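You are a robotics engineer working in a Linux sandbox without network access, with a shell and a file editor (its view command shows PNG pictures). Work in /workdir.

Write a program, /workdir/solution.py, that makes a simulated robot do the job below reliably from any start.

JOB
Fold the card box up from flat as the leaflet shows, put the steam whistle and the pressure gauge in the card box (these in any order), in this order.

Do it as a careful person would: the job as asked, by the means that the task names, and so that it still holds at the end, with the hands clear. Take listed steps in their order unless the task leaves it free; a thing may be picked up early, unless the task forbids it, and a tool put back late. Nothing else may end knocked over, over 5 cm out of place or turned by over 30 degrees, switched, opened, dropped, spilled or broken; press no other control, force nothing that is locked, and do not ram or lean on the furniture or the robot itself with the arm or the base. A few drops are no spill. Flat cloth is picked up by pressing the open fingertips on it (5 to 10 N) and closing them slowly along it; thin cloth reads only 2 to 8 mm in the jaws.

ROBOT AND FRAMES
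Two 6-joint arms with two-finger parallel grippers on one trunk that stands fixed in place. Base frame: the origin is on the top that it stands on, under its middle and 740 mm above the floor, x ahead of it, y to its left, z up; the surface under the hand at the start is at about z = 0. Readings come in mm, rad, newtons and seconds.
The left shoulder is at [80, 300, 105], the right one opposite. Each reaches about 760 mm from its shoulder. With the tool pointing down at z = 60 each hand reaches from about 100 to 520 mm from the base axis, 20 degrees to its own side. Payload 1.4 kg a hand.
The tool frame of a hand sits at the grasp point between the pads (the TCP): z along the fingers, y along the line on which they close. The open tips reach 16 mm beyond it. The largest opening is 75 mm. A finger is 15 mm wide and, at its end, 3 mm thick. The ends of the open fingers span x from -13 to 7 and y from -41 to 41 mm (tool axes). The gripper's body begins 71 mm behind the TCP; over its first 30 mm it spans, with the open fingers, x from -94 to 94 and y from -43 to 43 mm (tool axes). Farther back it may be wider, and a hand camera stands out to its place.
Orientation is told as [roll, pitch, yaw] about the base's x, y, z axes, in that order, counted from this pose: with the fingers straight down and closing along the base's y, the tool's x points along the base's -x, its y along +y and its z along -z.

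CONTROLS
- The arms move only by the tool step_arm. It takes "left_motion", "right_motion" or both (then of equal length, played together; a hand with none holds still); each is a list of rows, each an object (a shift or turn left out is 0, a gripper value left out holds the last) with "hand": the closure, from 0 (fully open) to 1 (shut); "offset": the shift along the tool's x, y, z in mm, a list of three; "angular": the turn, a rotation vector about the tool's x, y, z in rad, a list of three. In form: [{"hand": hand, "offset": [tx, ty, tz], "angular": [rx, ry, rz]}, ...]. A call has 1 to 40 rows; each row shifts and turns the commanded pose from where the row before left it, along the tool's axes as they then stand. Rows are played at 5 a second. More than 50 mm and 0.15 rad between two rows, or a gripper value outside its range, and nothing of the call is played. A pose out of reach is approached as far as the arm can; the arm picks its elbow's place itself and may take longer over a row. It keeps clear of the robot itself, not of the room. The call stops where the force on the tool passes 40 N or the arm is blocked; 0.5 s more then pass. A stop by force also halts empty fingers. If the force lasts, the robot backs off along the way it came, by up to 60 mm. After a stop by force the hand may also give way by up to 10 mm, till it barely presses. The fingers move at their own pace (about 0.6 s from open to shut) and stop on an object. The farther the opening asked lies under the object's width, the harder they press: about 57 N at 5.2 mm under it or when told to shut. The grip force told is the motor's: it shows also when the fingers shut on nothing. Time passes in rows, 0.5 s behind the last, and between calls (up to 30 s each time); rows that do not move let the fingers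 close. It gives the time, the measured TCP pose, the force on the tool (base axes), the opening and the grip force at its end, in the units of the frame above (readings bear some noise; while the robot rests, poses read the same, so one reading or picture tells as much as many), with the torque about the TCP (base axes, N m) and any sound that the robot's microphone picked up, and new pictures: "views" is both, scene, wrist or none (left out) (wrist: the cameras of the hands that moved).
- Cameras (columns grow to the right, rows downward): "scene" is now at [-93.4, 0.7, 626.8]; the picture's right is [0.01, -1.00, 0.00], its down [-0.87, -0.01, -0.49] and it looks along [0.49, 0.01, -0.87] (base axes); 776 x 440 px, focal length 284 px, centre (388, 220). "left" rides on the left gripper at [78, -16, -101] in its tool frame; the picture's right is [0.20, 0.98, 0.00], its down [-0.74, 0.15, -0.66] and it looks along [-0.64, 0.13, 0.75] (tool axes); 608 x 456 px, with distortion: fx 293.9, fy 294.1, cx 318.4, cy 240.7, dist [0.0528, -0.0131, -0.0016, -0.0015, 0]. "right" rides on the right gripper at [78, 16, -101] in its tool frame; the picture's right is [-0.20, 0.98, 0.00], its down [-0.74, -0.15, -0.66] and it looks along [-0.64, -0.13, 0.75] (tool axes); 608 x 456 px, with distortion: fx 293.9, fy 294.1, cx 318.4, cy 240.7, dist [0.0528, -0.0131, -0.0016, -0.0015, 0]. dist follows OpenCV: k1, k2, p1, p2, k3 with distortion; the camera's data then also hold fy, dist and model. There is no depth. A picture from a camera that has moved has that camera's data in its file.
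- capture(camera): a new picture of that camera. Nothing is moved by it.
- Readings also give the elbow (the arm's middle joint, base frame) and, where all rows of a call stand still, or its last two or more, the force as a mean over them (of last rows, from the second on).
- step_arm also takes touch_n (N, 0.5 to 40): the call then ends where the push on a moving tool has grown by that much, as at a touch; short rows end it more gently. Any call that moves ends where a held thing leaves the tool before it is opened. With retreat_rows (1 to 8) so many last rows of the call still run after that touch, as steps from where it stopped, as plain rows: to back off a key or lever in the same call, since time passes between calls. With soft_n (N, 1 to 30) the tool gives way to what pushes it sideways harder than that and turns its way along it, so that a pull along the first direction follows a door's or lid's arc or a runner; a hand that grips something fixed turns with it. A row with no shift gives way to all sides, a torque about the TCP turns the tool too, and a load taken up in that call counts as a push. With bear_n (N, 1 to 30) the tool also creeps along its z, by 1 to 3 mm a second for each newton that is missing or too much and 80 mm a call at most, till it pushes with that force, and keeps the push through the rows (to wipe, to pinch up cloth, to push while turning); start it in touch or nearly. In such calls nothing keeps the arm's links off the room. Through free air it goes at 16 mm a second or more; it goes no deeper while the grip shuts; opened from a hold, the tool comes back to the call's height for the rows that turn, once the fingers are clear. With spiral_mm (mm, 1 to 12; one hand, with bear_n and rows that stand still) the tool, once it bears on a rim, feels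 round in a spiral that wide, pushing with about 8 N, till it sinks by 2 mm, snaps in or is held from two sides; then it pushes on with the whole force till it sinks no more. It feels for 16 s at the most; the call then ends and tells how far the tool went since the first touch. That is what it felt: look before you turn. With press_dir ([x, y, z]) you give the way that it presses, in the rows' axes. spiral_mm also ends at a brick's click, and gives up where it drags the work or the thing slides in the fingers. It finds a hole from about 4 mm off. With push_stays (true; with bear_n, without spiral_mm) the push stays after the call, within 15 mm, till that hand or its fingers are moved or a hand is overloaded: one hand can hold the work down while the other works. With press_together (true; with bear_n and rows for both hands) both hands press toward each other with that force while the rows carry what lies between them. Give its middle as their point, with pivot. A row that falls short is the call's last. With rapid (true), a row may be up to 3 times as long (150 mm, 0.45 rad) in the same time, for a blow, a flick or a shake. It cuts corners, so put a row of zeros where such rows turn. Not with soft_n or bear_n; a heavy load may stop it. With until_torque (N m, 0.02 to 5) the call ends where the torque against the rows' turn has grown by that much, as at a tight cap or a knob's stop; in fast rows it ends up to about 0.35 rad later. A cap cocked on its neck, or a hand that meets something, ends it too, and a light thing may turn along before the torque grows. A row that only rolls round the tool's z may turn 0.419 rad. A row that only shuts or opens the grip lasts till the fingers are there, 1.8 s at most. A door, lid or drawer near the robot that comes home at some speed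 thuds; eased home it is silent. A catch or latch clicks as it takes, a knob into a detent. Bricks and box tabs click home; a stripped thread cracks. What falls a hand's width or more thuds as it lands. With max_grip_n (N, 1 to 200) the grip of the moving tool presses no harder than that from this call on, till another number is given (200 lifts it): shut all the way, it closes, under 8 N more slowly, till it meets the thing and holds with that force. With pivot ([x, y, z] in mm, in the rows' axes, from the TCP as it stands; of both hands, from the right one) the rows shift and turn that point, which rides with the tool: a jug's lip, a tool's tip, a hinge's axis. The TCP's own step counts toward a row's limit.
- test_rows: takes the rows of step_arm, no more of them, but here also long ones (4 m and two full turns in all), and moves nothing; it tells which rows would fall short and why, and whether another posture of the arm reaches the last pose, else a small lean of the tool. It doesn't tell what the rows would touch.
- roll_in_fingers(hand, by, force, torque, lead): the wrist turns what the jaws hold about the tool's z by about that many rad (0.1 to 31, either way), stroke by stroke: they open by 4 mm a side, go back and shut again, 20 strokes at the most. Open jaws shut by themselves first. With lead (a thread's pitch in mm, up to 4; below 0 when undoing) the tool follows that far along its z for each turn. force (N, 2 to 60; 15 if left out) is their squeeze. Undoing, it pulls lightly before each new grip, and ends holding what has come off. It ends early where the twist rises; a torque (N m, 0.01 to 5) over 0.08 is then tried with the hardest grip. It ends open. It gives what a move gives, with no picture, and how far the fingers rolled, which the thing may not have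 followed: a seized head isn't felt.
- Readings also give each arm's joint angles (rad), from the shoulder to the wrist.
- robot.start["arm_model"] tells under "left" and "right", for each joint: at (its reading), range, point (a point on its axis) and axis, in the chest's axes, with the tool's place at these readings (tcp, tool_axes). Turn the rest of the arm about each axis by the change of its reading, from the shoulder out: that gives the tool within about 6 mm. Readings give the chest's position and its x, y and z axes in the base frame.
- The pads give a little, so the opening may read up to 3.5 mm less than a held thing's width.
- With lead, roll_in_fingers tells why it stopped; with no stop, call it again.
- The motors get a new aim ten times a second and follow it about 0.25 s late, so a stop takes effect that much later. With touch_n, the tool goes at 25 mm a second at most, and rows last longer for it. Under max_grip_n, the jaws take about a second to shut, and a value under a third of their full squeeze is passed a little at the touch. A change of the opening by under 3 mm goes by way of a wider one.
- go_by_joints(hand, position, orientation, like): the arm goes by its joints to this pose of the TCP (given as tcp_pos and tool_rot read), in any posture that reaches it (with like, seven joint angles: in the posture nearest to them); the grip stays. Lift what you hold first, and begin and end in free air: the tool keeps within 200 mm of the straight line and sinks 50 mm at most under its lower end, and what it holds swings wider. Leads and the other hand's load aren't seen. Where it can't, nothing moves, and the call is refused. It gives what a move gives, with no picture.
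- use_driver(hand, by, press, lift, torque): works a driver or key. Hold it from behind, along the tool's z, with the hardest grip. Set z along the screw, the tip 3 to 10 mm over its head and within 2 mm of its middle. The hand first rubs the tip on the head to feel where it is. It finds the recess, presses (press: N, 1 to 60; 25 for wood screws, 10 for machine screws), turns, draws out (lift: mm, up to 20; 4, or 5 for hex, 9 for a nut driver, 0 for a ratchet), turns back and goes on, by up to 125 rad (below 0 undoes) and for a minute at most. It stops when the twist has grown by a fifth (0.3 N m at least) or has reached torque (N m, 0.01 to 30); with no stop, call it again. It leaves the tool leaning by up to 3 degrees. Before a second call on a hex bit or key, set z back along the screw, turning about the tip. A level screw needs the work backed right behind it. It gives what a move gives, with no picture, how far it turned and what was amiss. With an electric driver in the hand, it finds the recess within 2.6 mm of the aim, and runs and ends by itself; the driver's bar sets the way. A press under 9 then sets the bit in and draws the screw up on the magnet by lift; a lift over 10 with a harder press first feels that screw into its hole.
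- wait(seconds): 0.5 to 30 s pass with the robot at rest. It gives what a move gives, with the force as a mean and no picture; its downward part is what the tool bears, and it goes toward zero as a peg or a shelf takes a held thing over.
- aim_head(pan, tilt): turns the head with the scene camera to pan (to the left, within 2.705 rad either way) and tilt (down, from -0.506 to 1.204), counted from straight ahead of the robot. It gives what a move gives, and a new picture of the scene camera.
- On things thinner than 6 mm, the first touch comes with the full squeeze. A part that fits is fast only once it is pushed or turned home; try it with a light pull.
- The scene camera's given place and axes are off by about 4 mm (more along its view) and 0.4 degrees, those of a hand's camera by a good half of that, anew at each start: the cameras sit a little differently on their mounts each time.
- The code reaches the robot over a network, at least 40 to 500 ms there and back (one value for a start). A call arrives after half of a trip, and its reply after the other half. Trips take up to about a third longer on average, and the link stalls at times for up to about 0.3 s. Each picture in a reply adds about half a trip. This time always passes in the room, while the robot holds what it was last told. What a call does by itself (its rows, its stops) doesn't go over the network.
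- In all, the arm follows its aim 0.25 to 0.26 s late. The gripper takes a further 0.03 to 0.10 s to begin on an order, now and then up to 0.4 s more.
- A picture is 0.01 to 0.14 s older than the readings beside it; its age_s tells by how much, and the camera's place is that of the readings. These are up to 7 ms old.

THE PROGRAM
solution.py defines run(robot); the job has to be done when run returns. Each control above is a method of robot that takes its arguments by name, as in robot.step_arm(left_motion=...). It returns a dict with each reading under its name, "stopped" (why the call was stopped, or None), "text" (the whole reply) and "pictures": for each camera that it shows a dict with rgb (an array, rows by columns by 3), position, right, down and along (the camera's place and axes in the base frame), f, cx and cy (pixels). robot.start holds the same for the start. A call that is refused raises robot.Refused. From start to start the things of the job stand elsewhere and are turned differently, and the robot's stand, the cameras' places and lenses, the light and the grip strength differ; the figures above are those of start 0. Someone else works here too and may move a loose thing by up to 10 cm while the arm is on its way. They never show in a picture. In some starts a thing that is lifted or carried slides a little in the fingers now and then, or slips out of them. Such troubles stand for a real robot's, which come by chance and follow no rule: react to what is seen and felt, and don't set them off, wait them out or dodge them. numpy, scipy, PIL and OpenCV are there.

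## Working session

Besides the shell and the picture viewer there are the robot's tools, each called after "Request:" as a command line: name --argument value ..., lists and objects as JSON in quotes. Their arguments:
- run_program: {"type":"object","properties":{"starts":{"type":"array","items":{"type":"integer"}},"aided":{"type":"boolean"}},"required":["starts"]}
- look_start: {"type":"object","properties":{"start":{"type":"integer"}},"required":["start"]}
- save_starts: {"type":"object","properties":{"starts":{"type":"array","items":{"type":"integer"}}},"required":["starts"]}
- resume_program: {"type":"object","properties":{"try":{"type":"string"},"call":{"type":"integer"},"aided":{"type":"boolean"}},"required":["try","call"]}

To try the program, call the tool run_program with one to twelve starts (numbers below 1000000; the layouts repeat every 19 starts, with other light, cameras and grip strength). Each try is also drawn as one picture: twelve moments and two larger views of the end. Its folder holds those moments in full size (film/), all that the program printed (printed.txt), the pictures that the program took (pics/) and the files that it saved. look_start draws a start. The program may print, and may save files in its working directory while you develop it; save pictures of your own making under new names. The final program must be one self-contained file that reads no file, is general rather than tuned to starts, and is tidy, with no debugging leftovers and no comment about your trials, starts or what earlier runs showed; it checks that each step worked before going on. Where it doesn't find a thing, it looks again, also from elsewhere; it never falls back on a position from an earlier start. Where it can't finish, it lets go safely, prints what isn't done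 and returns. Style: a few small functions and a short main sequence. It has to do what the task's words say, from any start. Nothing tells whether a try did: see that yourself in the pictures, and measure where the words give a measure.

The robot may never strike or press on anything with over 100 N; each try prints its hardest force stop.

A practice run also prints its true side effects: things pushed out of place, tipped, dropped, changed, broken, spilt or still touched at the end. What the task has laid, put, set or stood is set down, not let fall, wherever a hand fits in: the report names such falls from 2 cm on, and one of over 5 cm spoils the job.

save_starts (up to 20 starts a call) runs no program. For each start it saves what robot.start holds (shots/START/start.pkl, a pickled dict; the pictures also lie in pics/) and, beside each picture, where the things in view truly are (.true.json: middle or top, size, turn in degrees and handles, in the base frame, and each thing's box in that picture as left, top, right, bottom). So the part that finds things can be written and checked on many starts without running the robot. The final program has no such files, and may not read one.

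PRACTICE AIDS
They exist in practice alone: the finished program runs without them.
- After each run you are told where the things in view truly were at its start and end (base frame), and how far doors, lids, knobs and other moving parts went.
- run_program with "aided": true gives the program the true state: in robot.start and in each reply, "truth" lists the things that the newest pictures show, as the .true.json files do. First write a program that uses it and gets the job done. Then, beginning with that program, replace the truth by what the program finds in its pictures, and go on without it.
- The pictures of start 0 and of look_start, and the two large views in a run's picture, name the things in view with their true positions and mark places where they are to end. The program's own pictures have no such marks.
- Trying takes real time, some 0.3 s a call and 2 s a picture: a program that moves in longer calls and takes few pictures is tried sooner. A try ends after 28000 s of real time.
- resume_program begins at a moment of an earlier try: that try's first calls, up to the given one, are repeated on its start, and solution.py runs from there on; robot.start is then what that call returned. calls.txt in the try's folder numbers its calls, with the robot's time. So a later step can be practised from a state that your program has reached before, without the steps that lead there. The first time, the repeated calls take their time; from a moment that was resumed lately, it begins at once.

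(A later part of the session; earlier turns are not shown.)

```bash
cd /workdir && cat src/f_fold.py
```

```text
# ---------------------------------------------------------------- folding

WORK_PLACE = vec(257, 0, 0)      # x, y and yaw of the box where both arms reach all its creases
FLAP = 48.0                      # height of a wall
INNER, MIDDLE, OUTER = -1, 0, 1


def set_after(bend):
    """The angle that a crease springs back to."""
    return max(0.0, 0.6 * (bend - 15))


class Crease:
    """A level crease of the box, and poses of a hand whose fingers close across it."""

    def __init__(self, side, point, out, heading, flap, clear):
        self.side, self.point, self.out, self.heading = side, vec(*point), vec(*out), heading
        self.flap, self.clear = flap, clear

    def ray(self, angle):
        return self.out * np.cos(np.radians(angle)) + UP * np.sin(np.radians(angle))

    def pose(self, point, finger, lean, span, pitch=0.0, force=(0, 0, 0), gap=None):
        """One finger's tip at a point, the tips leaning outward by lean and span apart."""
        tool = turn(np.cross(self.out, UP) * np.radians(lean)) @ attitude(self.heading, pitch)
        offset = finger * self.ray(lean) * span / 2
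        return Pose(point - offset, tool, span if gap is None else gap, force, np.cross(offset, force))


def slide(cell, target):
    """Press both hands on the blank and slide it toward a place, turning it by 35 degrees at most."""
    here = cell.world.state[BOX].copy()
    swing = np.clip(target[2] - here[2], -0.6, 0.6)
    middle = vec(np.clip(target[0] + 10 - here[0], -25, 25), 0, THICK)
    spots = {side: turn(-UP * (here[2] + swing / 2)) @ (middle + (0, 98 * side, 0)) for side in NAME}

    def hands(place, height=0.0, press=0.0):
        return {side: Pose(turn(UP * place[2]) @ spots[side] + (*place[:2], height), attitude(-80 * side, 22), 0, -press * UP)
                for side in NAME}

    def lead(stages, **options):
        cell.move({side: [stage[side] for stage in stages] for side in NAME}, **options)

    lead([hands(here, 80)])
    cell.look(LEFT, RIGHT, None)
    lead([hands(cell.world.state[BOX], 15)])
    cell.look(LEFT, RIGHT)
    here = cell.world.state[BOX].copy()
    there = vec(*target[:2], here[2] + swing)
    lead([hands(here), hands(here, 0, 7)], step=6, rest=0)
    cell.world.state[BOX] = there
    cell.world.doubt(BOX, vec(8, 8, 0.05))
    lead([hands(place, 0, 7) for place in np.linspace(here, there, 5)], step=12)
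    ahead, way = hands(there, 0, 7), {side: hands(there)[side].tip - hands(here)[side].tip for side in NAME}
    goal = {side: hands(there)[side].tip + way[side] * min(1, 7 / (np.linalg.norm(way[side]) + 0.1)) for side in NAME}
    for _ in range(4):
        short = {side: (goal[side] - cell.actual(side).tip) * (1, 1, 0) for side in NAME}
        if max(np.linalg.norm(rest) for rest in short.values()) < 2.5:
            break
        ahead = {side: ahead[side].moved(short[side]) for side in NAME}
        lead([ahead], step=8)
    lead([hands(there, 0, 5), hands(there), hands(there, 80)], step=20)
    cell.look(LEFT, RIGHT, None)
    note(cell, "free slid", LEFT, RIGHT)


def put_in_place(cell):
    for _ in range(5):
        if (np.abs(cell.world.state[BOX] - WORK_PLACE) < (12, 25, 0.12)).all():
            break
        slide(cell, WORK_PLACE)
    park(cell, LEFT)


def park(cell, side):
    cell.withdraw(side)
    cell.move({side: Pose((300, 290 * side, 110), attitude(-30 * side, 10), cell.arms[side].gap)}, step=40)


def fork(cell, crease, angle, lean, pitch, inset):
    """One finger holds the card down inside a crease; the other takes the flap's edge and rolls it up.

    A flap that already stands steeply slides in between the fingers and is laid over further.
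    Gives the angle that the flap was bent to.
    """
    side, arm = crease.side, cell.arms[crease.side]
    press, grip = (28, 16) if angle < 15 else (18, 12)
    span = inset + crease.flap * np.cos(np.radians(angle + 3)) + THICK / 2 * np.sin(np.radians(angle))

    def pose(lean, span, press=0.0, gap=None, inset=inset):
        return crease.pose(crease.point - inset * crease.out + UP * THICK / 2, INNER, lean, span,
                           np.interp(lean, (0, 40), (min(pitch, 6), pitch)), -press * UP, gap)

    wide = span + 9
    cell.go(side, [pose(-3, wide).moved(crease.clear * UP), pose(-3, wide).moved(14 * UP)])
    cell.look(side)
    cell.go(side, pose(-3, wide).moved(4 * UP), step=5)
    cell.settle(side)
    if angle < 15:
        cell.look(side)
    cell.go(side, [pose(-3, wide), pose(-3, wide, 12).moved(torque=(0, 0, 0)), pose(-3, span, 12, 0)], step=4, rest=6, max_grip_n=3)
    note(cell, "gripped", side)
    firm = pose(-3, arm.width, press, 0)
    cell.go(side, firm.moved(torque=firm.torque / 3), max_grip_n=6, rest=0)
    cell.go(side, firm.moved(torque=firm.torque / 3), max_grip_n=grip, rest=2)
    for parts in np.array_split(np.linspace(-3, lean, 5)[1:], 1 if angle < 15 else 4):
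        slid, held = np.clip((span - arm.width - 15) / 3, 0, 6), arm.width
        cell.go(side, [pose(part, held - 1 - (part - parts[0]) / 7, np.interp(part, (15, 40), (press, 12)), 0, inset - slid)
                       for part in parts], step=14, rest=0, max_grip_n=grip)
    if angle < 20 and arm.width < span - 20:
        cell.withdraw(side, crease.clear + 10)
        return angle
    note(cell, f"rolled {lean}", side)
    for part in (lean, lean + 6):
        pinched = pose(part, max(arm.width - 4, 3), 10, 0, 4 if arm.width < 25 else inset)
        if angle < 20 or arm.width > (38 if part == lean else 25) or cell.reach(side, [cell.at_box(pinched)])[1] > 2:
            break
        cell.go(side, pinched, step=6, rest=1, max_grip_n=22)
        lean = part
        note(cell, f"pinch {part}", side)
    held = arm.width
    if held < 25:
        cell.go(side, [pose(part, held, 8, 0, 4) for part in (lean - 15, lean - 30, 0)]
                + [pose(0, 30, 0, None, 8), pose(0, 40, 0, None, 12).moved(65 * UP)], step=15, max_grip_n=10)
        return 90 + lean - 1.2 * held
    cell.go(side, [pose(lean, span, 10) for span in np.arange(held + 4, held + 18, 4)]
            + [pose(lean, held + 16), pose(lean / 2, 70).moved(20 * UP), pose(0, 70).moved(crease.clear * UP)], step=15)
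    return angle + 1.2 * (lean + 3)


def recover(cell, hinges):
    for side in NAME:
        cell.withdraw(side)
    for hinge in hinges:
        cell.world.expect(hinge, cell.world.fold(hinge) + 5, 20)
    cell.world.doubt(BOX, vec(10, 10, 0.05))
    cell.look(LEFT, RIGHT, None)
    note(cell, "free recovered")


def raise_wall(cell, wall):
    side, hinge = RIGHT, ("wall", wall)
    crease = Crease(side, (wall * HALF_WIDTH, 0, THICK / 2), (wall, 0, 0), -90 * side, WALL_EDGE - HALF_WIDTH, 45)
    cell.go(side, crease.pose(crease.point + 75 * UP, INNER, 0, 70, 10))
    cell.look(side)
    for _ in range(12):
        angle = cell.world.fold(hinge)
        if angle > 58:
            return
        if cell.world.state[0] < WORK_PLACE[0] - 40:
            park(cell, side)
            put_in_place(cell)
        try:
            bend = fork(cell, crease, angle, 30 if angle < 3 else 40, 6 if wall == FAR else 25, 13 if angle < 15 else 10)
            cell.world.expect(hinge, max(angle, set_after(bend)), 8)
            cell.world.doubt(BOX, vec(6, 6, 0.03))
            cell.look(side, None)
            note(cell, "free", side)
        except Trouble as trouble:
            note(cell, str(trouble)[:60], side)
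            recover(cell, [hinge])


def hold_down(cell, side, along=35.0, press=16.0):
    """Press the floor on the table with one hand, leaning away from the other."""
    spot = Pose((-6, side * along, THICK), attitude(0, 10, -20 * side))
    cell.go(side, spot.moved(vec(0, 20 * side, 80)))
    cell.look(side)
    cell.go(side, [spot.moved(10 * UP), spot, spot.moved(force=-press * UP)], step=12)


def against(frame, panel, point, tool, way, gap=0.0):
    """The pose in which fingers that come along a way just touch a panel's outer face near a point of it."""
    rotation, origin = frame
    tip = rotation @ point + origin
    rim = (finger_rims(gap) - TIP) @ tool.T
    for _ in range(3):
        local = (tip + rim - origin) @ rotation
        local = local[within(SHAPE[panel][3], local, 1)]
        if len(local):
            tip = tip - way * local[:, 2].max() / (way @ rotation[:, 2])
    return Pose(tip, tool, gap)


def fold_ear(cell, hinge, bend=158.0):
    """Sweep an ear inward with the shut fingers, past the angle that it is to keep."""
    _, wall, side = hinge
    start = cell.world.fold(hinge)

    def behind(angle, back=0.0):
        frame = panel_frames({("wall", wall): cell.world.fold(("wall", wall)), hinge: angle})[hinge]
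        way = frame[0][:, 2] * (1, 1, 0) / np.linalg.norm(frame[0][:2, 2])
        point = vec(wall * (HALF_WIDTH + 15), side * (EAR_CREASE + np.interp(angle, (45, 100), (45, 35))), 0)
        heading = side * (np.clip(105 - angle, 0, 45) if wall == NEAR else -np.clip(90 - angle, 0, 75))
        tilt = np.interp(angle, (40, 150), (-15, 5) if wall == NEAR else (4, -20))
        tool = turn(np.radians([-12 * side, tilt, 0])) @ attitude(heading)
        return against(frame, hinge, point, tool, way).moved(-back * way)

    cell.go(side, behind(start, 12).moved(55 * UP))
    cell.look(side)
    cell.go(side, behind(start, 12), step=15)
    cell.go(side, [behind(angle) for angle in np.linspace(start, bend, 12)], step=8, rest=3)
    note(cell, "ear", side)
    cell.go(side, [behind(angle) for angle in np.arange(bend, set_after(bend), -15)] + [behind(set_after(bend), 6)], step=12)
    cell.go(side, behind(set_after(bend), 6).moved(55 * UP))
    cell.world.expect(hinge, set_after(bend), 12)
    cell.world.doubt(BOX, vec(2, 2, 0.03))
    cell.look(side)
    note(cell, "free ear", side)


def fold_ears(cell, side):
    hold_down(cell, -side)
    for wall in (NEAR, FAR):
        fold_ear(cell, ("ear", wall, side))
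    park(cell, side)
    park(cell, -side)


def press_ears(cell, side, press=20.0, inward=120.0, lean=20.0):
    """Draw both ears of one end inward and press them on the floor: that stands the long walls upright."""
    def on_ears(share, along):
        tops = []
        for wall in (NEAR, FAR):
            folds = {hinge: cell.world.fold(hinge) for hinge in HINGES}
            folds["wall", wall] += max(0, share - 0.2) / 0.8 * (92 - folds["wall", wall])
            folds["ear", wall, side] += share * (inward - folds["ear", wall, side])
            rotation, origin = panel_frames(folds)["ear", wall, side]
            tops.append(origin + rotation @ (wall * np.interp(along, (122.4, 147.5), (105.4, 91.6)), side * along, THICK / 2))
        return Pose(np.mean(tops, 0) + (0, 1.0 * side, 0), attitude(-90 * side, lean), min(tops[1][0] - tops[0][0] - THICK, OPENING),
                    -np.interp(share, (0, 0.25, 1), (4, 7, 11)) * UP)

    along = next((y for y in np.arange(128, 136) if on_ears(0, y).gap < OPENING), 136)
    above = on_ears(0, along).moved(force=(0, 0, 0))
    cell.go(side, above.moved(40 * UP), max_grip_n=200)
    for height in (14, 6):
        cell.look(side)
        cell.go(side, on_ears(0, along).moved(height * UP, force=(0, 0, 0)), step=10)
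        cell.settle(side)
    cell.go(side, on_ears(0, along), step=4)
    behind = 0.0
    for shares in np.linspace(0, 1, 9)[1:].reshape(4, 2):
        poses = [on_ears(share, along) for share in shares]
        cell.go(side, [pose.moved((0, -side * behind, 0)) for pose in poses], step=3, rest=2)
        here = cell.to_box(cell.actual(side))
        behind = max(0.0, behind + 0.6 * side * (here.tip[1] - poses[-1].tip[1]))
        note(cell, f"press {shares[-1]}", side)
    cell.go(side, poses[-1].moved(here.tip - poses[-1].tip, force=(0, -2 * side, -press)), step=4, rest=2)
    note(cell, "pressed", side)
    for wall in (NEAR, FAR):
        cell.world.expect(("wall", wall), 90, 8)
        cell.world.expect(("ear", wall, side), inward + 10, 10)


def lift_end(cell, side):
    """Bend the tip of an end flap off the table, so that a finger can get under it."""
    middle = (TOP_CREASE + INNER_CREASE) / 2
    crease = Crease(side, (0, side * middle, THICK / 2), (0, side, 0), 0, INNER_EDGE - middle, 62)
    hinges = ("top", side), ("inner", side)
    cell.go(side, crease.pose(crease.point + 75 * UP, INNER, 0, 70, 10))
    for _ in range(8):
        angle = sum(map(cell.world.fold, hinges))
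        if angle > 7:
            return
        try:
            bend = fork(cell, crease, angle, 34, 5, 9)
            for hinge in hinges:
                cell.world.expect(hinge, max(cell.world.fold(hinge), bend / 8), 5)
            cell.world.doubt(BOX, vec(4, 4, 0.03))
            cell.look(side, None)
            note(cell, "free", side)
        except Trouble as trouble:
            note(cell, str(trouble)[:60], side)
            recover(cell, hinges)


def at_end(side, finger, out, height, lean, span, press=0.0, gap=None):
    """One fingertip at a distance out from an end's crease, the tips leaning toward the box."""
    across = vec(0, side * np.cos(np.radians(lean)), -np.sin(np.radians(lean)))
    return Pose(vec(-8, side * (HALF_LENGTH + out), height) - finger * across * span / 2, attitude(0, 0, -side * lean),
                span if gap is None else gap, -press * UP)


def raise_end(cell, side):
    """Slide the lower finger under an end flap and swing the flap up."""
    def pose(out, height, lean=50, press=0.0):
        return at_end(side, OUTER, out, height, lean, 36, press)

    cell.go(side, [pose(115, 55, 20), pose(115, 20)])
    cell.look(side)
    cell.go(side, [pose(112, 2), pose(112, 2, press=3)], step=6)
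    note(cell, "under", side)
    cell.go(side, pose(92, 2, press=2), step=5)
    note(cell, "in", side)
    cell.go(side, [pose(88, 14), pose(80, 36), pose(64, 60), pose(40, 78, 45), pose(8, 86, 40),
                   pose(-14, 80, 40), pose(-30, 68, 40)], step=12)
    note(cell, "raised", side)
    cell.go(side, [pose(-10, 80, 40), pose(20, 76, 45), pose(50, 62), pose(85, 45), pose(115, 40)], step=20)
    for part, angle in (("outer", 48), ("top", 14), ("inner", 16)):
        cell.world.expect((part, side), angle, 8)
    cell.look(side, None)
    note(cell, "free", side)


def roll_end(cell, side):
    """Stand an end's outer wall up with one finger and roll its inner wall over with the other."""
    steps = [(-14, 80, 54, 56), (-38, 62, 42, 54, 1), (-40, 43, 25, 46, 4), (-36, 28, 10, 39, 5), (-27, 20, 3, 29, 4),
             (-17, 16, 0, 19, 3), (-9, 14, 0, 11, 2, 0)]
    cell.go(side, [at_end(side, INNER, *step) for step in ((105, 52, 52, 40), (66, 56, 52, 40), (24, 82, 54, 48))], step=15, max_grip_n=200)
    for step in steps:
        cell.go(side, at_end(side, INNER, *step), step=8, rest=2)
        note(cell, str(step[:2]), side)
    cell.picture(side)
    cell.go(side, at_end(side, INNER, -9, 14, 0, 11, 12, 0), rest=3)
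    note(cell, "down", side)
    cell.go(side, at_end(side, INNER, -9, 14, 0, 11, 0, 0))
    cell.go(side, at_end(side, INNER, -16, 14, 0, 26), rest=3)
    note(cell, "open", side)
    cell.go(side, at_end(side, INNER, -16, 75, 0, 26), step=15)
    note(cell, "free", side)
    cell.picture(side)
```

```bash
cd /workdir && cat dev/e22.py dev/dbg.py dev/mk.sh dev/v.sh dev/w.sh dev/dry.py dev/lib.py
```

```text
def lay_down(cell, wall, presses=(30,)):
    side, hinge = RIGHT, ("wall", wall)
    start = cell.world.fold(hinge)
    def behind(angle, back=0.0, more=0.0):
        frame = panel_frames({hinge: angle})[hinge]
        way = frame[0][:, 2]
        tool = turn(np.radians([0, wall * np.interp(angle, (70, 130), (20, 0)), 0])) @ attitude(-90 * side, 12)
        pose = against(frame, hinge, vec(wall * (HALF_WIDTH + np.interp(angle, (70, 130), (34, 37))), 68 * side, 0), tool, way)
        push = max(0, 0.19 * (angle - max(start, set_after(angle)))) * (back == 0)
        steep = np.radians(min(90, max(0, 1.3 * (angle - 90))))
        return pose.moved(-back * way, force=push * vec(-wall * np.cos(steep), 0, -np.sin(steep)) - more * UP)
    cell.go(side, behind(start, 12).moved(50 * UP))
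    cell.look(side)
    cell.go(side, behind(start, 12), step=15)
    cell.go(side, [behind(a) for a in np.linspace(start, 125, 6)], step=6); note(cell, 'lay 125', side)
    cell.go(side, [behind(a) for a in (135, 145)], step=4, rest=2); note(cell, 'lay 145', side)
    for p in presses:
        cell.go(side, behind(155, 0, p - 13), step=4, rest=4); note(cell, f'lay {p}', side)
    cell.go(side, [behind(a) for a in np.linspace(150, 85, 7)] + [behind(85, 10), behind(85, 10).moved(50 * UP)], step=10)
    cell.world.expect(hinge, 84, 5)
    for end in NAME: cell.world.expect(("ear", wall, end), -5, 8)
    cell.look(side); note(cell, 'free lay', side)
def pinch_ear(cell, hinge):
    _, wall, side = hinge
    start, stand = cell.world.fold(hinge), cell.world.fold(("wall", wall))
    tool = turn(np.radians([0, wall * (90 - stand), 0])) @ attitude(-90 * side, 20)
    frame = panel_frames({("wall", wall): stand})["wall", wall]
    def fingers(inside, along, outside=-12.0, height=17.0):
        return Pose(frame[0] @ vec(wall * (HALF_WIDTH + height), side * along, (inside + outside) / 2) + frame[1], tool, inside - outside)
    back = min(-8, 45 * np.sin(np.radians(start)) - 10)
    way = [fingers(back, 130, back - 6), fingers(12, 130, -8), fingers(27, 120), fingers(38, 102), fingers(40, 82), fingers(34, 62)]
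    cell.go(side, way[0].moved(50 * UP), max_grip_n=200)
    cell.look(side)
    cell.go(side, way[0], step=15)
    cell.go(side, way[1:4], step=6); note(cell, 'swept', side)
    cell.go(side, way[4:], step=6); note(cell, 'swept', side)
    cell.go(side, [fingers(26, 60, -3), fingers(18, 60, 0), fingers(10, 60, 0)], step=3, rest=4, max_grip_n=20); note(cell, 'pinched', side)
    cell.go(side, [fingers(18, 60, -3), fingers(30, 64, -10), fingers(40, 82), fingers(40, 112), fingers(40, 112).moved(50 * UP)], step=10, max_grip_n=200)
    cell.world.expect(hinge, 90, 12)
    cell.world.doubt(BOX, vec(2, 2, 0.03))
    cell.look(side); note(cell, "free ear", side)
def clicked(c, side):
    c.picture(None)
    f = true_state(c)[0]
    return f.get(('outer', side), 0) > 80 and f.get(('top', side), 0) > 60
def roll(cell, side, variant, before=None):
    steps = [(-14, 80, 54, 56), (-38, 62, 42, 54, 1), (-40, 43, 25, 46, 4), (-36, 28, 12, 39, 5), (-27, 20, 5, 29, 4), (-17, 16, 3, 19, 3), (-9, 14, 2, 11, 2, 0)]
    P = lambda *a: at_end(side, INNER, *a)
    cell.go(side, [P(*step) for step in ((105, 52, 52, 40), (66, 56, 52, 40), (24, 82, 54, 48))], step=15, max_grip_n=200)
    for step in steps:
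        cell.go(side, P(*step), step=8, rest=2)
        if step[0] in (-38, -36, -17): note(cell, str(step[:2]), side)
    cell.go(side, P(*step), rest=4); note(cell, 'shut', side, -side)
    cell.picture(side)
    if variant == 1:
        for lean in (-12, 0, 12, 0):
            cell.go(side, P(-9, 14, lean, 11, 10, 0), step=4, rest=2); note(cell, f'lean {lean}', side)
    if variant == 2:
        cell.go(side, P(-9, 14, 0, 11, 0, 0), rest=3, max_grip_n=8)
        cell.go(side, P(-9, 6, 0, 11, 25, 0), step=3, rest=3, max_grip_n=8); note(cell, 'slide', side)
    cell.go(side, P(-9, 14, 0, 11, 0, 0))
    cell.go(side, P(-16, 14, 0, 26), rest=3, max_grip_n=200); note(cell, 'open', side)
    cell.go(side, P(-16, 75, 0, 26), step=15)
    cell.go(side, P(105, 85, 40, 40))
    note(cell, "free", side)
    return clicked(cell, side)
def press_upright(cell, side):
    press_ears(cell, side, 16, 120, 0)
    here, meant = cell.to_box(cell.actual(side)), cell.to_box(cell.meant(side))
    cell.go(side, meant.moved(tool=attitude(-90 * side, 14)), step=4, rest=2); note(cell, 'leant', side)
def main(robot):
    c = begin(robot); aided_looks(); L = layout(robot)
    put_in_place(c)
    raise_wall(c, FAR); raise_wall(c, NEAR); park(c, RIGHT); put_in_place(c); park(c, RIGHT); mark(c, 'walls')
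    if L == 10:
        fold_ears(c, RIGHT); fold_ears(c, LEFT)
    else:
        hold_down(c, LEFT, 55, 20)
        for wall in (FAR, NEAR):
            try: lay_down(c, wall, (18, 25, 32) if L == 0 else (25,))
            except Trouble as t: note(c, str(t)[:60], RIGHT); recover(c, []); hold_down(c, LEFT, 55, 20)
        for side in (RIGHT, LEFT):
            if side == LEFT: hold_down(c, -side, 55)
            for wall in (NEAR, FAR): pinch_ear(c, ("ear", wall, side))
            park(c, side); park(c, -side)
    c.look(None); mark(c, 'ears')
    held = False
    for side in (RIGHT, LEFT):
        lift_end(c, side)
        c.go(side, Pose((0, 200 * side, 70), attitude(0, 10), 36))
        hold_down(c, -side, 50); raise_end(c, side)
        for variant in (0, 1, 2):
            try:
                if not held and (L == 10 or variant == 2):
                    c.withdraw(-side); c.look(None, -side); press_upright(c, -side)
                    f = true_state(c)[0]
                    if min(f.get(('wall', w), 90) for w in (1, -1)) < 85: continue
                if roll(c, side, variant): held = True; break
            except Trouble as t:
                note(c, str(t)[:60], side); recover(c, []); park(c, side); hold_down(c, -side, 50)
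        park(c, side); park(c, -side); c.look(None); note(c, 'free done')
        if not held: return
import pickle, copy
LOG = open('log.txt', 'w'); REC = []
def log(*a, **k): print(*a, file=LOG, flush=True, **k)
def fmt(a, n=1): return '(' + ','.join(f'{x:.{n}f}' for x in a) + ')'
def true_state(c):
    T = {t['name']: t for t in c.reply.get('truth', []) or []}; out = {}
    if not hasattr(c, 'flip') and 'card box' in T: c.flip = 1 if np.cos(np.radians(T['card box']['yaw'] + 90) - c.world.state[2]) > 0 else -1
    f = getattr(c, 'flip', 1); S = {-f: 'front', f: 'back'}; E = {f: 'left', -f: 'right'}
    for h in HINGES:
        n = {'wall': lambda: f'{S[h[1]]} wall', 'ear': lambda: f'{E[h[2]]} {S[h[1]]} ear', 'outer': lambda: f'{E[h[1]]} outer wall', 'top': lambda: f'{E[h[1]]} wall top', 'inner': lambda: f'{E[h[1]]} inner wall'}[h[0]]()
        if 'card box ' + n in T: out[h] = T['card box ' + n]['now']
    return out, T.get('card box')
def short(h): return {'wall': lambda: 'NF'[h[1] > 0], 'ear': lambda: 'e' + 'nf'[h[1] > 0] + 'rl'[h[2] > 0]}.get(h[0], lambda: h[0][0] + 'rl'[h[1] > 0])()
def show(c, tag, *sides, end='\n'):
    r = c.reply; t = f"[{tag}] {r['clock']:.0f}s #{getattr(c, 'calls', 0)}" + ''; R = c.world.frame()[0]
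    for s in sides:
        a, m = c.to_box(c.actual(s)), c.to_box(c.meant(s))
        t += f" | {NAME[s][0]} {fmt(a.tip, 0)} e{fmt(a.tip - m.tip, 0)} F{fmt(R.T @ c.arms[s].force, 0)} w={a.gap:.0f}"
    f, b = true_state(c)
    t += ' | ' + ' '.join(f'{short(h)}={v:.0f}' for h, v in f.items() if abs(v) > 1.5)
    if b: t += f" box={int(b['centre'][0])},{int(b['centre'][1])},{int(b['centre'][2])},{b['yaw']:.0f},{b['tilt']}"
    t += ''.join(f' !!{k[:22]}:{v[:40]}' for k, v in r.items() if isinstance(v, str) and k not in ('text', 'stopped') and not k.startswith('stop'))
    if 'click' in r.get('text', ''): t += ' CLICK'
    log(t, end=end)
class Spy:
    def __init__(s, robot): s.robot = robot; s.start = robot.start; s.cell = None; s.Refused = robot.Refused
    def __getattr__(s, name):
        def call(**kw):
            r = getattr(s.robot, name)(**kw); c = s.cell
            if c is not None:
                c.calls = getattr(c, 'calls', 0) + 1
                if 'click' in r.get('text', '') and name != 'capture': log('  SOUND', [(k, v) for k, v in r.items() if k != 'text' and 'click' in str(k) + (v if isinstance(v, (str)) else str(v) if isinstance(v, list) else '')])
                if 'truth' in r and name == 'capture': c.reply = dict(c.reply, truth=r['truth'])
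                REC.append(dict(name=name, n=c.calls, r=r, arms={k: copy.deepcopy(vars(a)) for k, a in c.arms.items()}, state=c.world.state.copy(), cover=c.world.cover.copy(), true=true_state(c)))
            return r
        return call
def begin(robot, cheat=True):
    spy = Spy(robot)
    if 'SAVED' in globals():
        import base64, zlib
        S = pickle.loads(zlib.decompress(base64.b64decode(SAVED))); c = Cell.__new__(Cell); c.robot = spy; spy.cell = c; c.reply = robot.start
        c.arms = {k: Arm.__new__(Arm) for k in NAME}
        for k in NAME: vars(c.arms[k]).update(S['arms'][k]); c.arms[k].read(robot.start)
        c.world = World(c.arms); vars(c.world).update(S['world']); vars(c).update(S['cell'])
        return c
    c = Cell(spy); spy.cell = c
    if cheat:
        t = next(t for t in robot.start['truth'] if t['name'] == 'card box')
        c.world.state[BOX] = t['centre'][0], t['centre'][1], wrap(np.radians(t['yaw'] + 90), np.pi)
        c.world.cover[:3, :3] = np.diag([1, 1, .01]) ** 2
    return c
def note(c, tag, *sides):
    show(c, tag, *sides, end='' if tag.startswith('free') else '\n')
    if tag.startswith('free'): log(' EST', ' '.join(f'{short(h)}={c.world.fold(h):.0f}' for h in HINGES if abs(c.world.fold(h)) > 1.5), fmt(c.world.state[:2], 0), round(np.degrees(c.world.state[2])))
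def mark(c, tag):
    log('MARK', tag, c.calls)
    pickle.dump(dict(arms={k: vars(a) for k, a in c.arms.items()}, world={k: v for k, v in vars(c.world).items() if k != 'arms'}, cell={k: v for k, v in vars(c).items() if k not in ('arms', 'world', 'robot', 'reply')}), open(f'mark_{c.calls}.pkl', 'wb'))
def sync(c, spread=2):
    for h, v in true_state(c)[0].items(): c.world.expect(h, v, spread if abs(v) > 1 else .3)
def run(robot):
    try: main(robot)
    except Exception as e:
        import traceback; log('EXC', repr(e), [(f.name, f.lineno) for f in traceback.extract_tb(e.__traceback__)], traceback.extract_tb(e.__traceback__)[1].line[:150])
    finally:
        for x in REC:
            if 'pictures' in x['r']: x['r'] = dict(x['r'], pictures={k: dict(p, rgb=cv2.imencode('.jpg', p['rgb'], [1, 97])[1]) for k, p in x['r']['pictures'].items()})
        pickle.dump(REC, open('rec.pkl', 'wb'))
def aided_looks():
    def look(c, *sides):
        views = [c.picture(side) for side in sides]
        if c.reply.get('truth'):
            for h, v in true_state(c)[0].items():
                if abs(v - c.world.fold(h)) > 3: c.world.expect(h, v, 2)
            b = true_state(c)[1]
            if b and np.hypot(*(c.world.state[:2] - b['centre'][:2])) > 12:
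                c.world.state[BOX] = *b['centre'][:2], wrap(np.radians(b['yaw'] + 90), np.pi); c.world.doubt(BOX, vec(3, 3, .02))
        state, cover, matched, expected = c.world.fit(views)
        if matched.sum() >= 25 and matched.sum() > 0.5 * expected.sum():
            c.world.state, c.world.cover = state, cover
            return True
        log('  look failed', sides, matched.sum(), expected.sum())
    Cell.look = look

def layout(robot):
    t = next(t for t in robot.start['truth'] if t['name'] == 'card box')
    L = [(286,-50),(372,-99),(336,-112),(313,13),(265,-60),(319,90),(282,194),(302,149),(213,-106),(280,-25),(266,-48),(155,-22),(315,-48),(237,11),(260,81),(233,8),(217,136),(398,-71),(234,42)]
    return int(np.argmin(np.linalg.norm(np.array(L) - t['centre'][:2], axis=1)))
# usage: mk.sh eN [run call]
cd /workdir; cat src/[a-y]_*.py dev/dbg.py dev/$1.py > solution.py
if [ -n "$2" ]; then python3 -c "
import base64,zlib,glob
print('SAVED =', base64.b64encode(zlib.compress(open(glob.glob('runs/$2*/mark_$3.pkl')[0],'rb').read())))" >> solution.py; fi
python3 -m py_compile solution.py
# usage: v.sh RUNPREFIX [width]   compact log
cd /workdir; date
for R in runs/$1*; do echo $R; python3 - $R/log.txt ${2:-170} <<'P'
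import sys,re
last={}
for l in open(sys.argv[1]):
    l=l.rstrip()
    if re.match(r'\[(gripped|laying|under|in|pinch 40|held)\]',l): continue
    l=re.sub(r' EST.*','',l); l=l.replace(' !!taken:','')
    if l.startswith('[free'): l=re.sub(r'\| [lr] \([^|]*','',l)
    def f(m):
        k,v=m.group(1),m.group(2)
        if k in('w',): return m.group(0)
        if last.get(k)==v: return ''
        last[k]=v; return m.group(0)
    l=re.sub(r' (\w+)=([-\d,]+)',f,l); l=re.sub(r' #\d+','',l)
    print(l[:int(sys.argv[2])])
P
done
# usage: w.sh RUN FROM-PATTERN [extra grep -v pattern]
cd /workdir; sh dev/v.sh $1 ${4:-150} | awk -v pat="$2" '/^runs/{p=0;print} $0~pat{p=1} p||/EXC/' | grep -v -E -e '^.(rolled|ear|up|pinch)' -e 'look failed' -e "${3:-^XXX}" | sed 's/ | / /g; s/\.0\b//g'
# dry run of solution.py against an ideal robot: python3 dev/dry.py START
import sys, os, pickle, json, glob, numpy as np
os.makedirs('/tmp/dry', exist_ok=True); os.chdir('/tmp/dry')
G = {}; exec(compile(open('/workdir/solution.py').read(), 'solution.py', 'exec'), G)
s = int(sys.argv[1]); S = pickle.load(open(f'/workdir/shots/{s}/start.pkl', 'rb'))
T = json.load(open(sorted(glob.glob(f'/workdir/shots/{s}/pics/*scene*.true.json'))[0])); S['truth'] = T if isinstance(T, list) else T['things']
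cells = []; init = G['Cell'].__init__
def new(c, r): cells.append(c); init(c, r)
G['Cell'].__init__ = new
class Mock:
    start = S; clock = 0
    class Refused(Exception): pass
    def __getattr__(m, name):
        def call(**kw):
            r = {k: v for k, v in S.items() if k not in ('truth',)}; r['stopped'] = None
            for k in ('left_motion', 'right_motion'):
                for row in kw.get(k, []):
                    assert np.linalg.norm(row['offset']) <= 50 and np.linalg.norm(row['angular']) <= .15, row
            Mock.clock += 1; r['clock'] = Mock.clock
            for a in cells[0].arms.values():
                r[a.name + '_joint angles'] = np.insert(a.meant, 2, 0).tolist(); r[a.name + '_width'] = a.gap if a.gap > 0 or not hasattr(m, 'x') else 0
                if 'max_grip_n' in kw and a.gap == 0 and kw['max_grip_n'] < 100: r[a.name + '_width'] = a.width - 1
            return r
        return call
G['aided_looks'] = lambda: None
G['Cell'].look = lambda c, *a, **k: True
G['World'].touch = lambda *a, **k: None
G['run'](Mock())
L = open('log.txt').read().splitlines(); print(len(L), 'lines;', Mock.clock, 'calls'); print('\n'.join(l[:250] for l in L if 'EXC' in l or 'reach' in l)); print(L[-1][:200])
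import glob, pickle, json, time, os
for _f in sorted(glob.glob('/workdir/src/*.py')): exec(compile(open(_f).read(), _f, 'exec'))
np.set_printoptions(precision=2, suppress=True, linewidth=220)
def start(s): return pickle.load(open(f'/workdir/shots/{s}/start.pkl', 'rb'))
def save(f, im): cv2.imwrite(f, im[:, :, ::-1])
def grid(ims, n, sc=1):
    ims = [cv2.resize(i, None, fx=sc, fy=sc, interpolation=cv2.INTER_AREA) for i in ims]
    h = max(i.shape[0] for i in ims); w = max(i.shape[1] for i in ims)
    M = np.zeros((h*((len(ims)+n-1)//n), w*n, 3), np.uint8)
    for k, i in enumerate(ims): M[k//n*h:k//n*h+i.shape[0], k%n*w:k%n*w+i.shape[1]] = i
    return M
def records(run):
    R = pickle.load(open(glob.glob(f'/workdir/runs/{run}*/rec.pkl')[0], 'rb'))
    for x in R:
        for p in x['r'].get('pictures', {}).values():
            if p['rgb'].ndim < 3: p['rgb'] = cv2.imdecode(p['rgb'], 1)
    return R
```

View /workdir/start0/pics/000_scene.png

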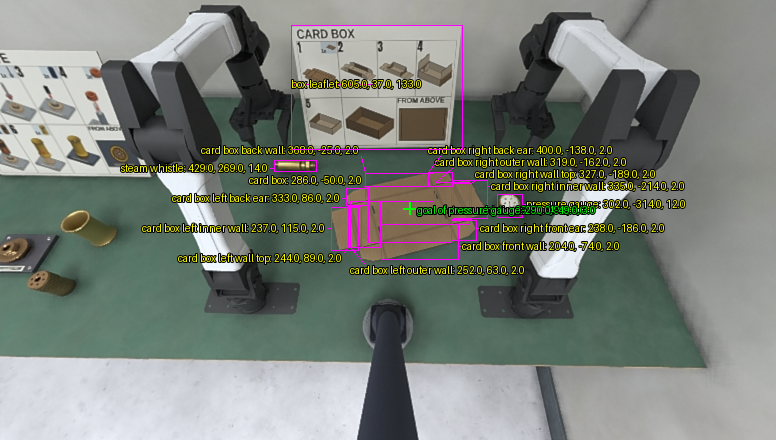

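```bash
cd /workdir && ls; ls runs | tail -12; ls runs/038*; sh dev/w.sh 038 'MARK walls' | head -150; ls *.png /tmp/*.png 2>/dev/null | head -50
```

```text
__pycache__
dev
pics
runs
shots
solution.py
src
start0
035_start9
036_start0
036_start10
036_start12
036_start15
036_start9
037_start0
037_start10
037_start9
038_start0
038_start10
038_start9
runs/038_start0:
calls.txt
film
film.png
log.txt
mark_158.pkl
mark_223.pkl
pics
printed.txt
rec.pkl
solution.py

runs/038_start10:
calls.txt
film
film.png
log.txt
mark_150.pkl
mark_191.pkl
pics
printed.txt
rec.pkl
solution.py

runs/038_start9:
calls.txt
film
film.png
log.txt
mark_126.pkl
pics
printed.txt
rec.pkl
solution.py
runs/038_start0
MARK walls 158
[lay 125] 220s r (31,-74,28) e(-12,-6,-5) F(7,-0,5) w=0 F=138 efl=-6 efr=-6 box=255,-4,2,-90,0
[lay 145] 221s r (30,-73,25) e(-3,-5,-0) F(4,1,12) w=0 F=143 efl=-19 efr=-19
[lay 18] 223s r (27,-72,21) e(-2,-4,2) F(-0,0,18) w=0 F=150 efl=-38 efr=-38
[lay 25] 225s r (24,-72,14) e(-5,-4,-5) F(1,0,21) w=0 F=161 efl=-78 efr=-78
[lay 32] 227s r (23,-75,10) e(-6,-7,-9) F(1,0,26) w=0 efl=-79 efr=-79
[free lay] 231s F=94 efl=-42 efr=-42 box=254,-5,2,-90,0
[lay 125] 239s r (-10,-63,31) e(34,5,-3) F(-2,-1,-0) w=0 |
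[lay 145] 240s r (-14,-65,13) e(19,3,-12) F(-0,0,0) w=0 |
[lay 18] 242s r (-24,-72,2) e(5,-4,-17) F(1,1,7) w=0 |
[lay 25] 244s r (-24,-73,2) e(5,-5,-18) F(-1,1,16) w=0 |
[lay 32] 246s r (-24,-73,2) e(5,-5,-18) F(-1,0,22) w=0 |
[free lay] 250s N=67
[swept] 256s r (-62,-111,17) e(-5,-9,-4) F(-0,-3,0) w=50 N=79 enr=74
[swept] 259s r (-61,-67,19) e(-2,-5,-1) F(-0,-1,0) w=46 N=72 enr=142
[free ear] 264s N=64 enr=85
[swept] 272s r (70,-131,26) e(21,-29,8) F(2,-10,6) w=50 F=104 efr=24 or=-5 tr=4 box=254,-5,3,-90,1
[swept] 274s r (61,-129,27) e(10,-67,9) F(3,-16,9) w=46 F=113 efr=25 ol=2 or=-10 tr=7 box=254,-4,5,-90,2
[free ear] 280s F=94 efr=5 box=245,-6,2,-95,0
[swept] 302s l (-60,112,18) e(-1,10,-4) F(-0,2,-1) w=50 N=83 enl=67 enr=80
[swept] 304s l (-61,68,19) e(0,6,-2) F(0,1,0) w=46 N=72 enl=138
[free ear] 310s enl=84
[swept] 318s l (73,129,24) e(24,27,6) F(3,8,3) w=50 F=104 efl=20 ol=-3 tl=2 box=245,-6,3,-95,1
[swept] 320s l (73,120,25) e(22,58,7) F(3,15,6) w=45 efr=4 ol=-4 tl=3
[free ear] 326s F=94 efl=5 enr=79 efr=3 box=234,0,2,-90,0
MARK ears 223
[free] 354s F=93 enr=78 ir=10 box=234,5,2,-90,0
[raised] 373s r (-12,-50,78) e(-4,-1,-2) F(1,0,1) w=36 F=84 efr=4 ir=16
[free] 376s |
[(-38, 62)] 382s r (-11,-78,40) e(-3,-3,-4) F(-1,-0,-0) w=54 N=64 enr=84
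[(-36, 28)] 386s r (-10,-84,14) e(-2,-8,-10) F(-2,-1,0) w=39 N=63 enr=85
[(-17, 16)] 388s r (-9,-88,10) e(-1,-2,-5) F(-0,-1,-0) w=19 enr=89
[shut] 391s r (-9,-96,10) e(-1,-6,-4) F(-0,-2,1) w=1 l (-7,55,2) e(-2,5,-1) F(1,1,20) w=0 N=64 enr=91
[open] 394s r (-9,-94,12) e(-1,-4,-2) F(-0,-1,-1) w=26 N=63 enr=85
[free] 397s |
[(-38, 62)] 404s r (-11,-78,40) e(-3,-3,-4) F(-0,-0,-0) w=54 |
[(-36, 28)] 408s r (-10,-84,15) e(-2,-8,-9) F(-1,-1,-2) w=39 N=62
[(-17, 16)] 410s r (-9,-88,11) e(-1,-3,-5) F(-0,-0,0) w=19 enr=89
[shut] 413s r (-9,-95,10) e(-1,-6,-4) F(2,-1,1) w=1 l (-8,55,2) e(-2,5,-1) F(0,1,20) w=0 enr=91
[lean -12] 416s r (-8,-87,10) e(0,3,-6) F(-2,-3,4) w=2 N=64 enr=105 !!the right forearm lean:
[lean 0] 418s r (-7,-95,9) e(1,-5,-5) F(1,0,6) w=1 enr=92
[lean 12] 420s r (-8,-103,5) e(-0,-13,-7) F(2,0,9) w=1 N=66 enr=78
[lean 0] 422s r (-6,-95,6) e(2,-6,-8) F(-1,-2,3) w=1 N=67 enr=92
[open] 425s r (-9,-96,9) e(-1,-6,-5) F(0,1,-1) w=26 enr=85
[free] 429s |
[press 0.25] 448s l (1,107,40) e(-2,-1,-7) F(1,1,1) w=70 |
[press 0.5] 450s l (-4,93,34) e(-2,-3,-10) F(1,1,0) w=47 N=73 enl=99 efl=4 box=230,4,2,-89,0
[press 0.75] 453s l (-5,78,29) e(-2,-4,-12) F(0,2,1) w=36 N=78 enl=115
[press 1] 455s l (-5,66,20) e(-5,-2,-17) F(-1,1,-1) w=38 N=74 enl=116 box=227,4,2,-88,0
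[pressed] 457s l (-8,56,2) e(-3,-10,-18) F(0,0,6) w=38 N=71 enl=84 box=226,4,2,-87,0
[leant] 459s l (-9,63,3) e(-4,-3,-16) F(1,-2,3) w=38 box=225,7,2,-87,0
[free done] 468s |
runs/038_start10
MARK walls 150
[free ear] 211s enr=83
[free ear] 228s efr=79
[free ear] 257s enl=81
[free ear] 274s F=64 efl=82
MARK ears 191
[free] 299s F=63 efl=81 ir=7 box=250,-15,2,83,0
[free] 318s F=67 ir=13 box=257,-15,2,80,0
EXC Trouble('a pose was out of reach') [('run', 1043), ('main', 1160), ('raise_end', 950), ('go', 584), ('move', 578), ('play', 612)] hold_down(c, -si
runs/038_start9
MARK walls 126
[lay 125] 188s r (28,-71,29) e(-16,-3,-5) F(5,0,4) w=0 F=137 efl=-5 efr=-5 box=245,-6,2,-91,0
[lay 145] 190s r (25,-71,25) e(-8,-3,0) F(2,2,12) w=0 F=144 efl=-20 efr=-20
[lay 25] 192s r (18,-73,11) e(-11,-5,-8) F(1,1,20) w=0 F=161 efl=-77 efr=-77
[free lay] 196s F=82 efl=-39 efr=-37 box=246,-6,2,-90,0
[lay 125] 204s r (-32,-70,30) e(12,-2,-3) F(-5,0,4) w=0 N=137 enl=-4 enr=-4
[lay 145] 206s r (-28,-70,24) e(4,-2,-1) F(-5,0,11) w=0 N=145 enl=-23 enr=-23
[lay 25] 208s r (-26,-72,11) e(3,-4,-8) F(0,2,21) w=0 N=161 enl=-78 enr=-78
[free lay] 212s N=82 enl=-39 efl=-38 enr=-36 box=244,-6,2,-91,0
EXC Trouble('a pose was out of reach') [('run', 1043), ('main', 1153), ('pinch_ear', 1101), ('go', 584), ('move', 578), ('play', 612)] for wall in (NE
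/tmp/a.png
/tmp/b.png
/tmp/leaf.png
/tmp/m.png
/tmp/m0.png
/tmp/m1.png
/tmp/m2.png
/tmp/m3.png
```

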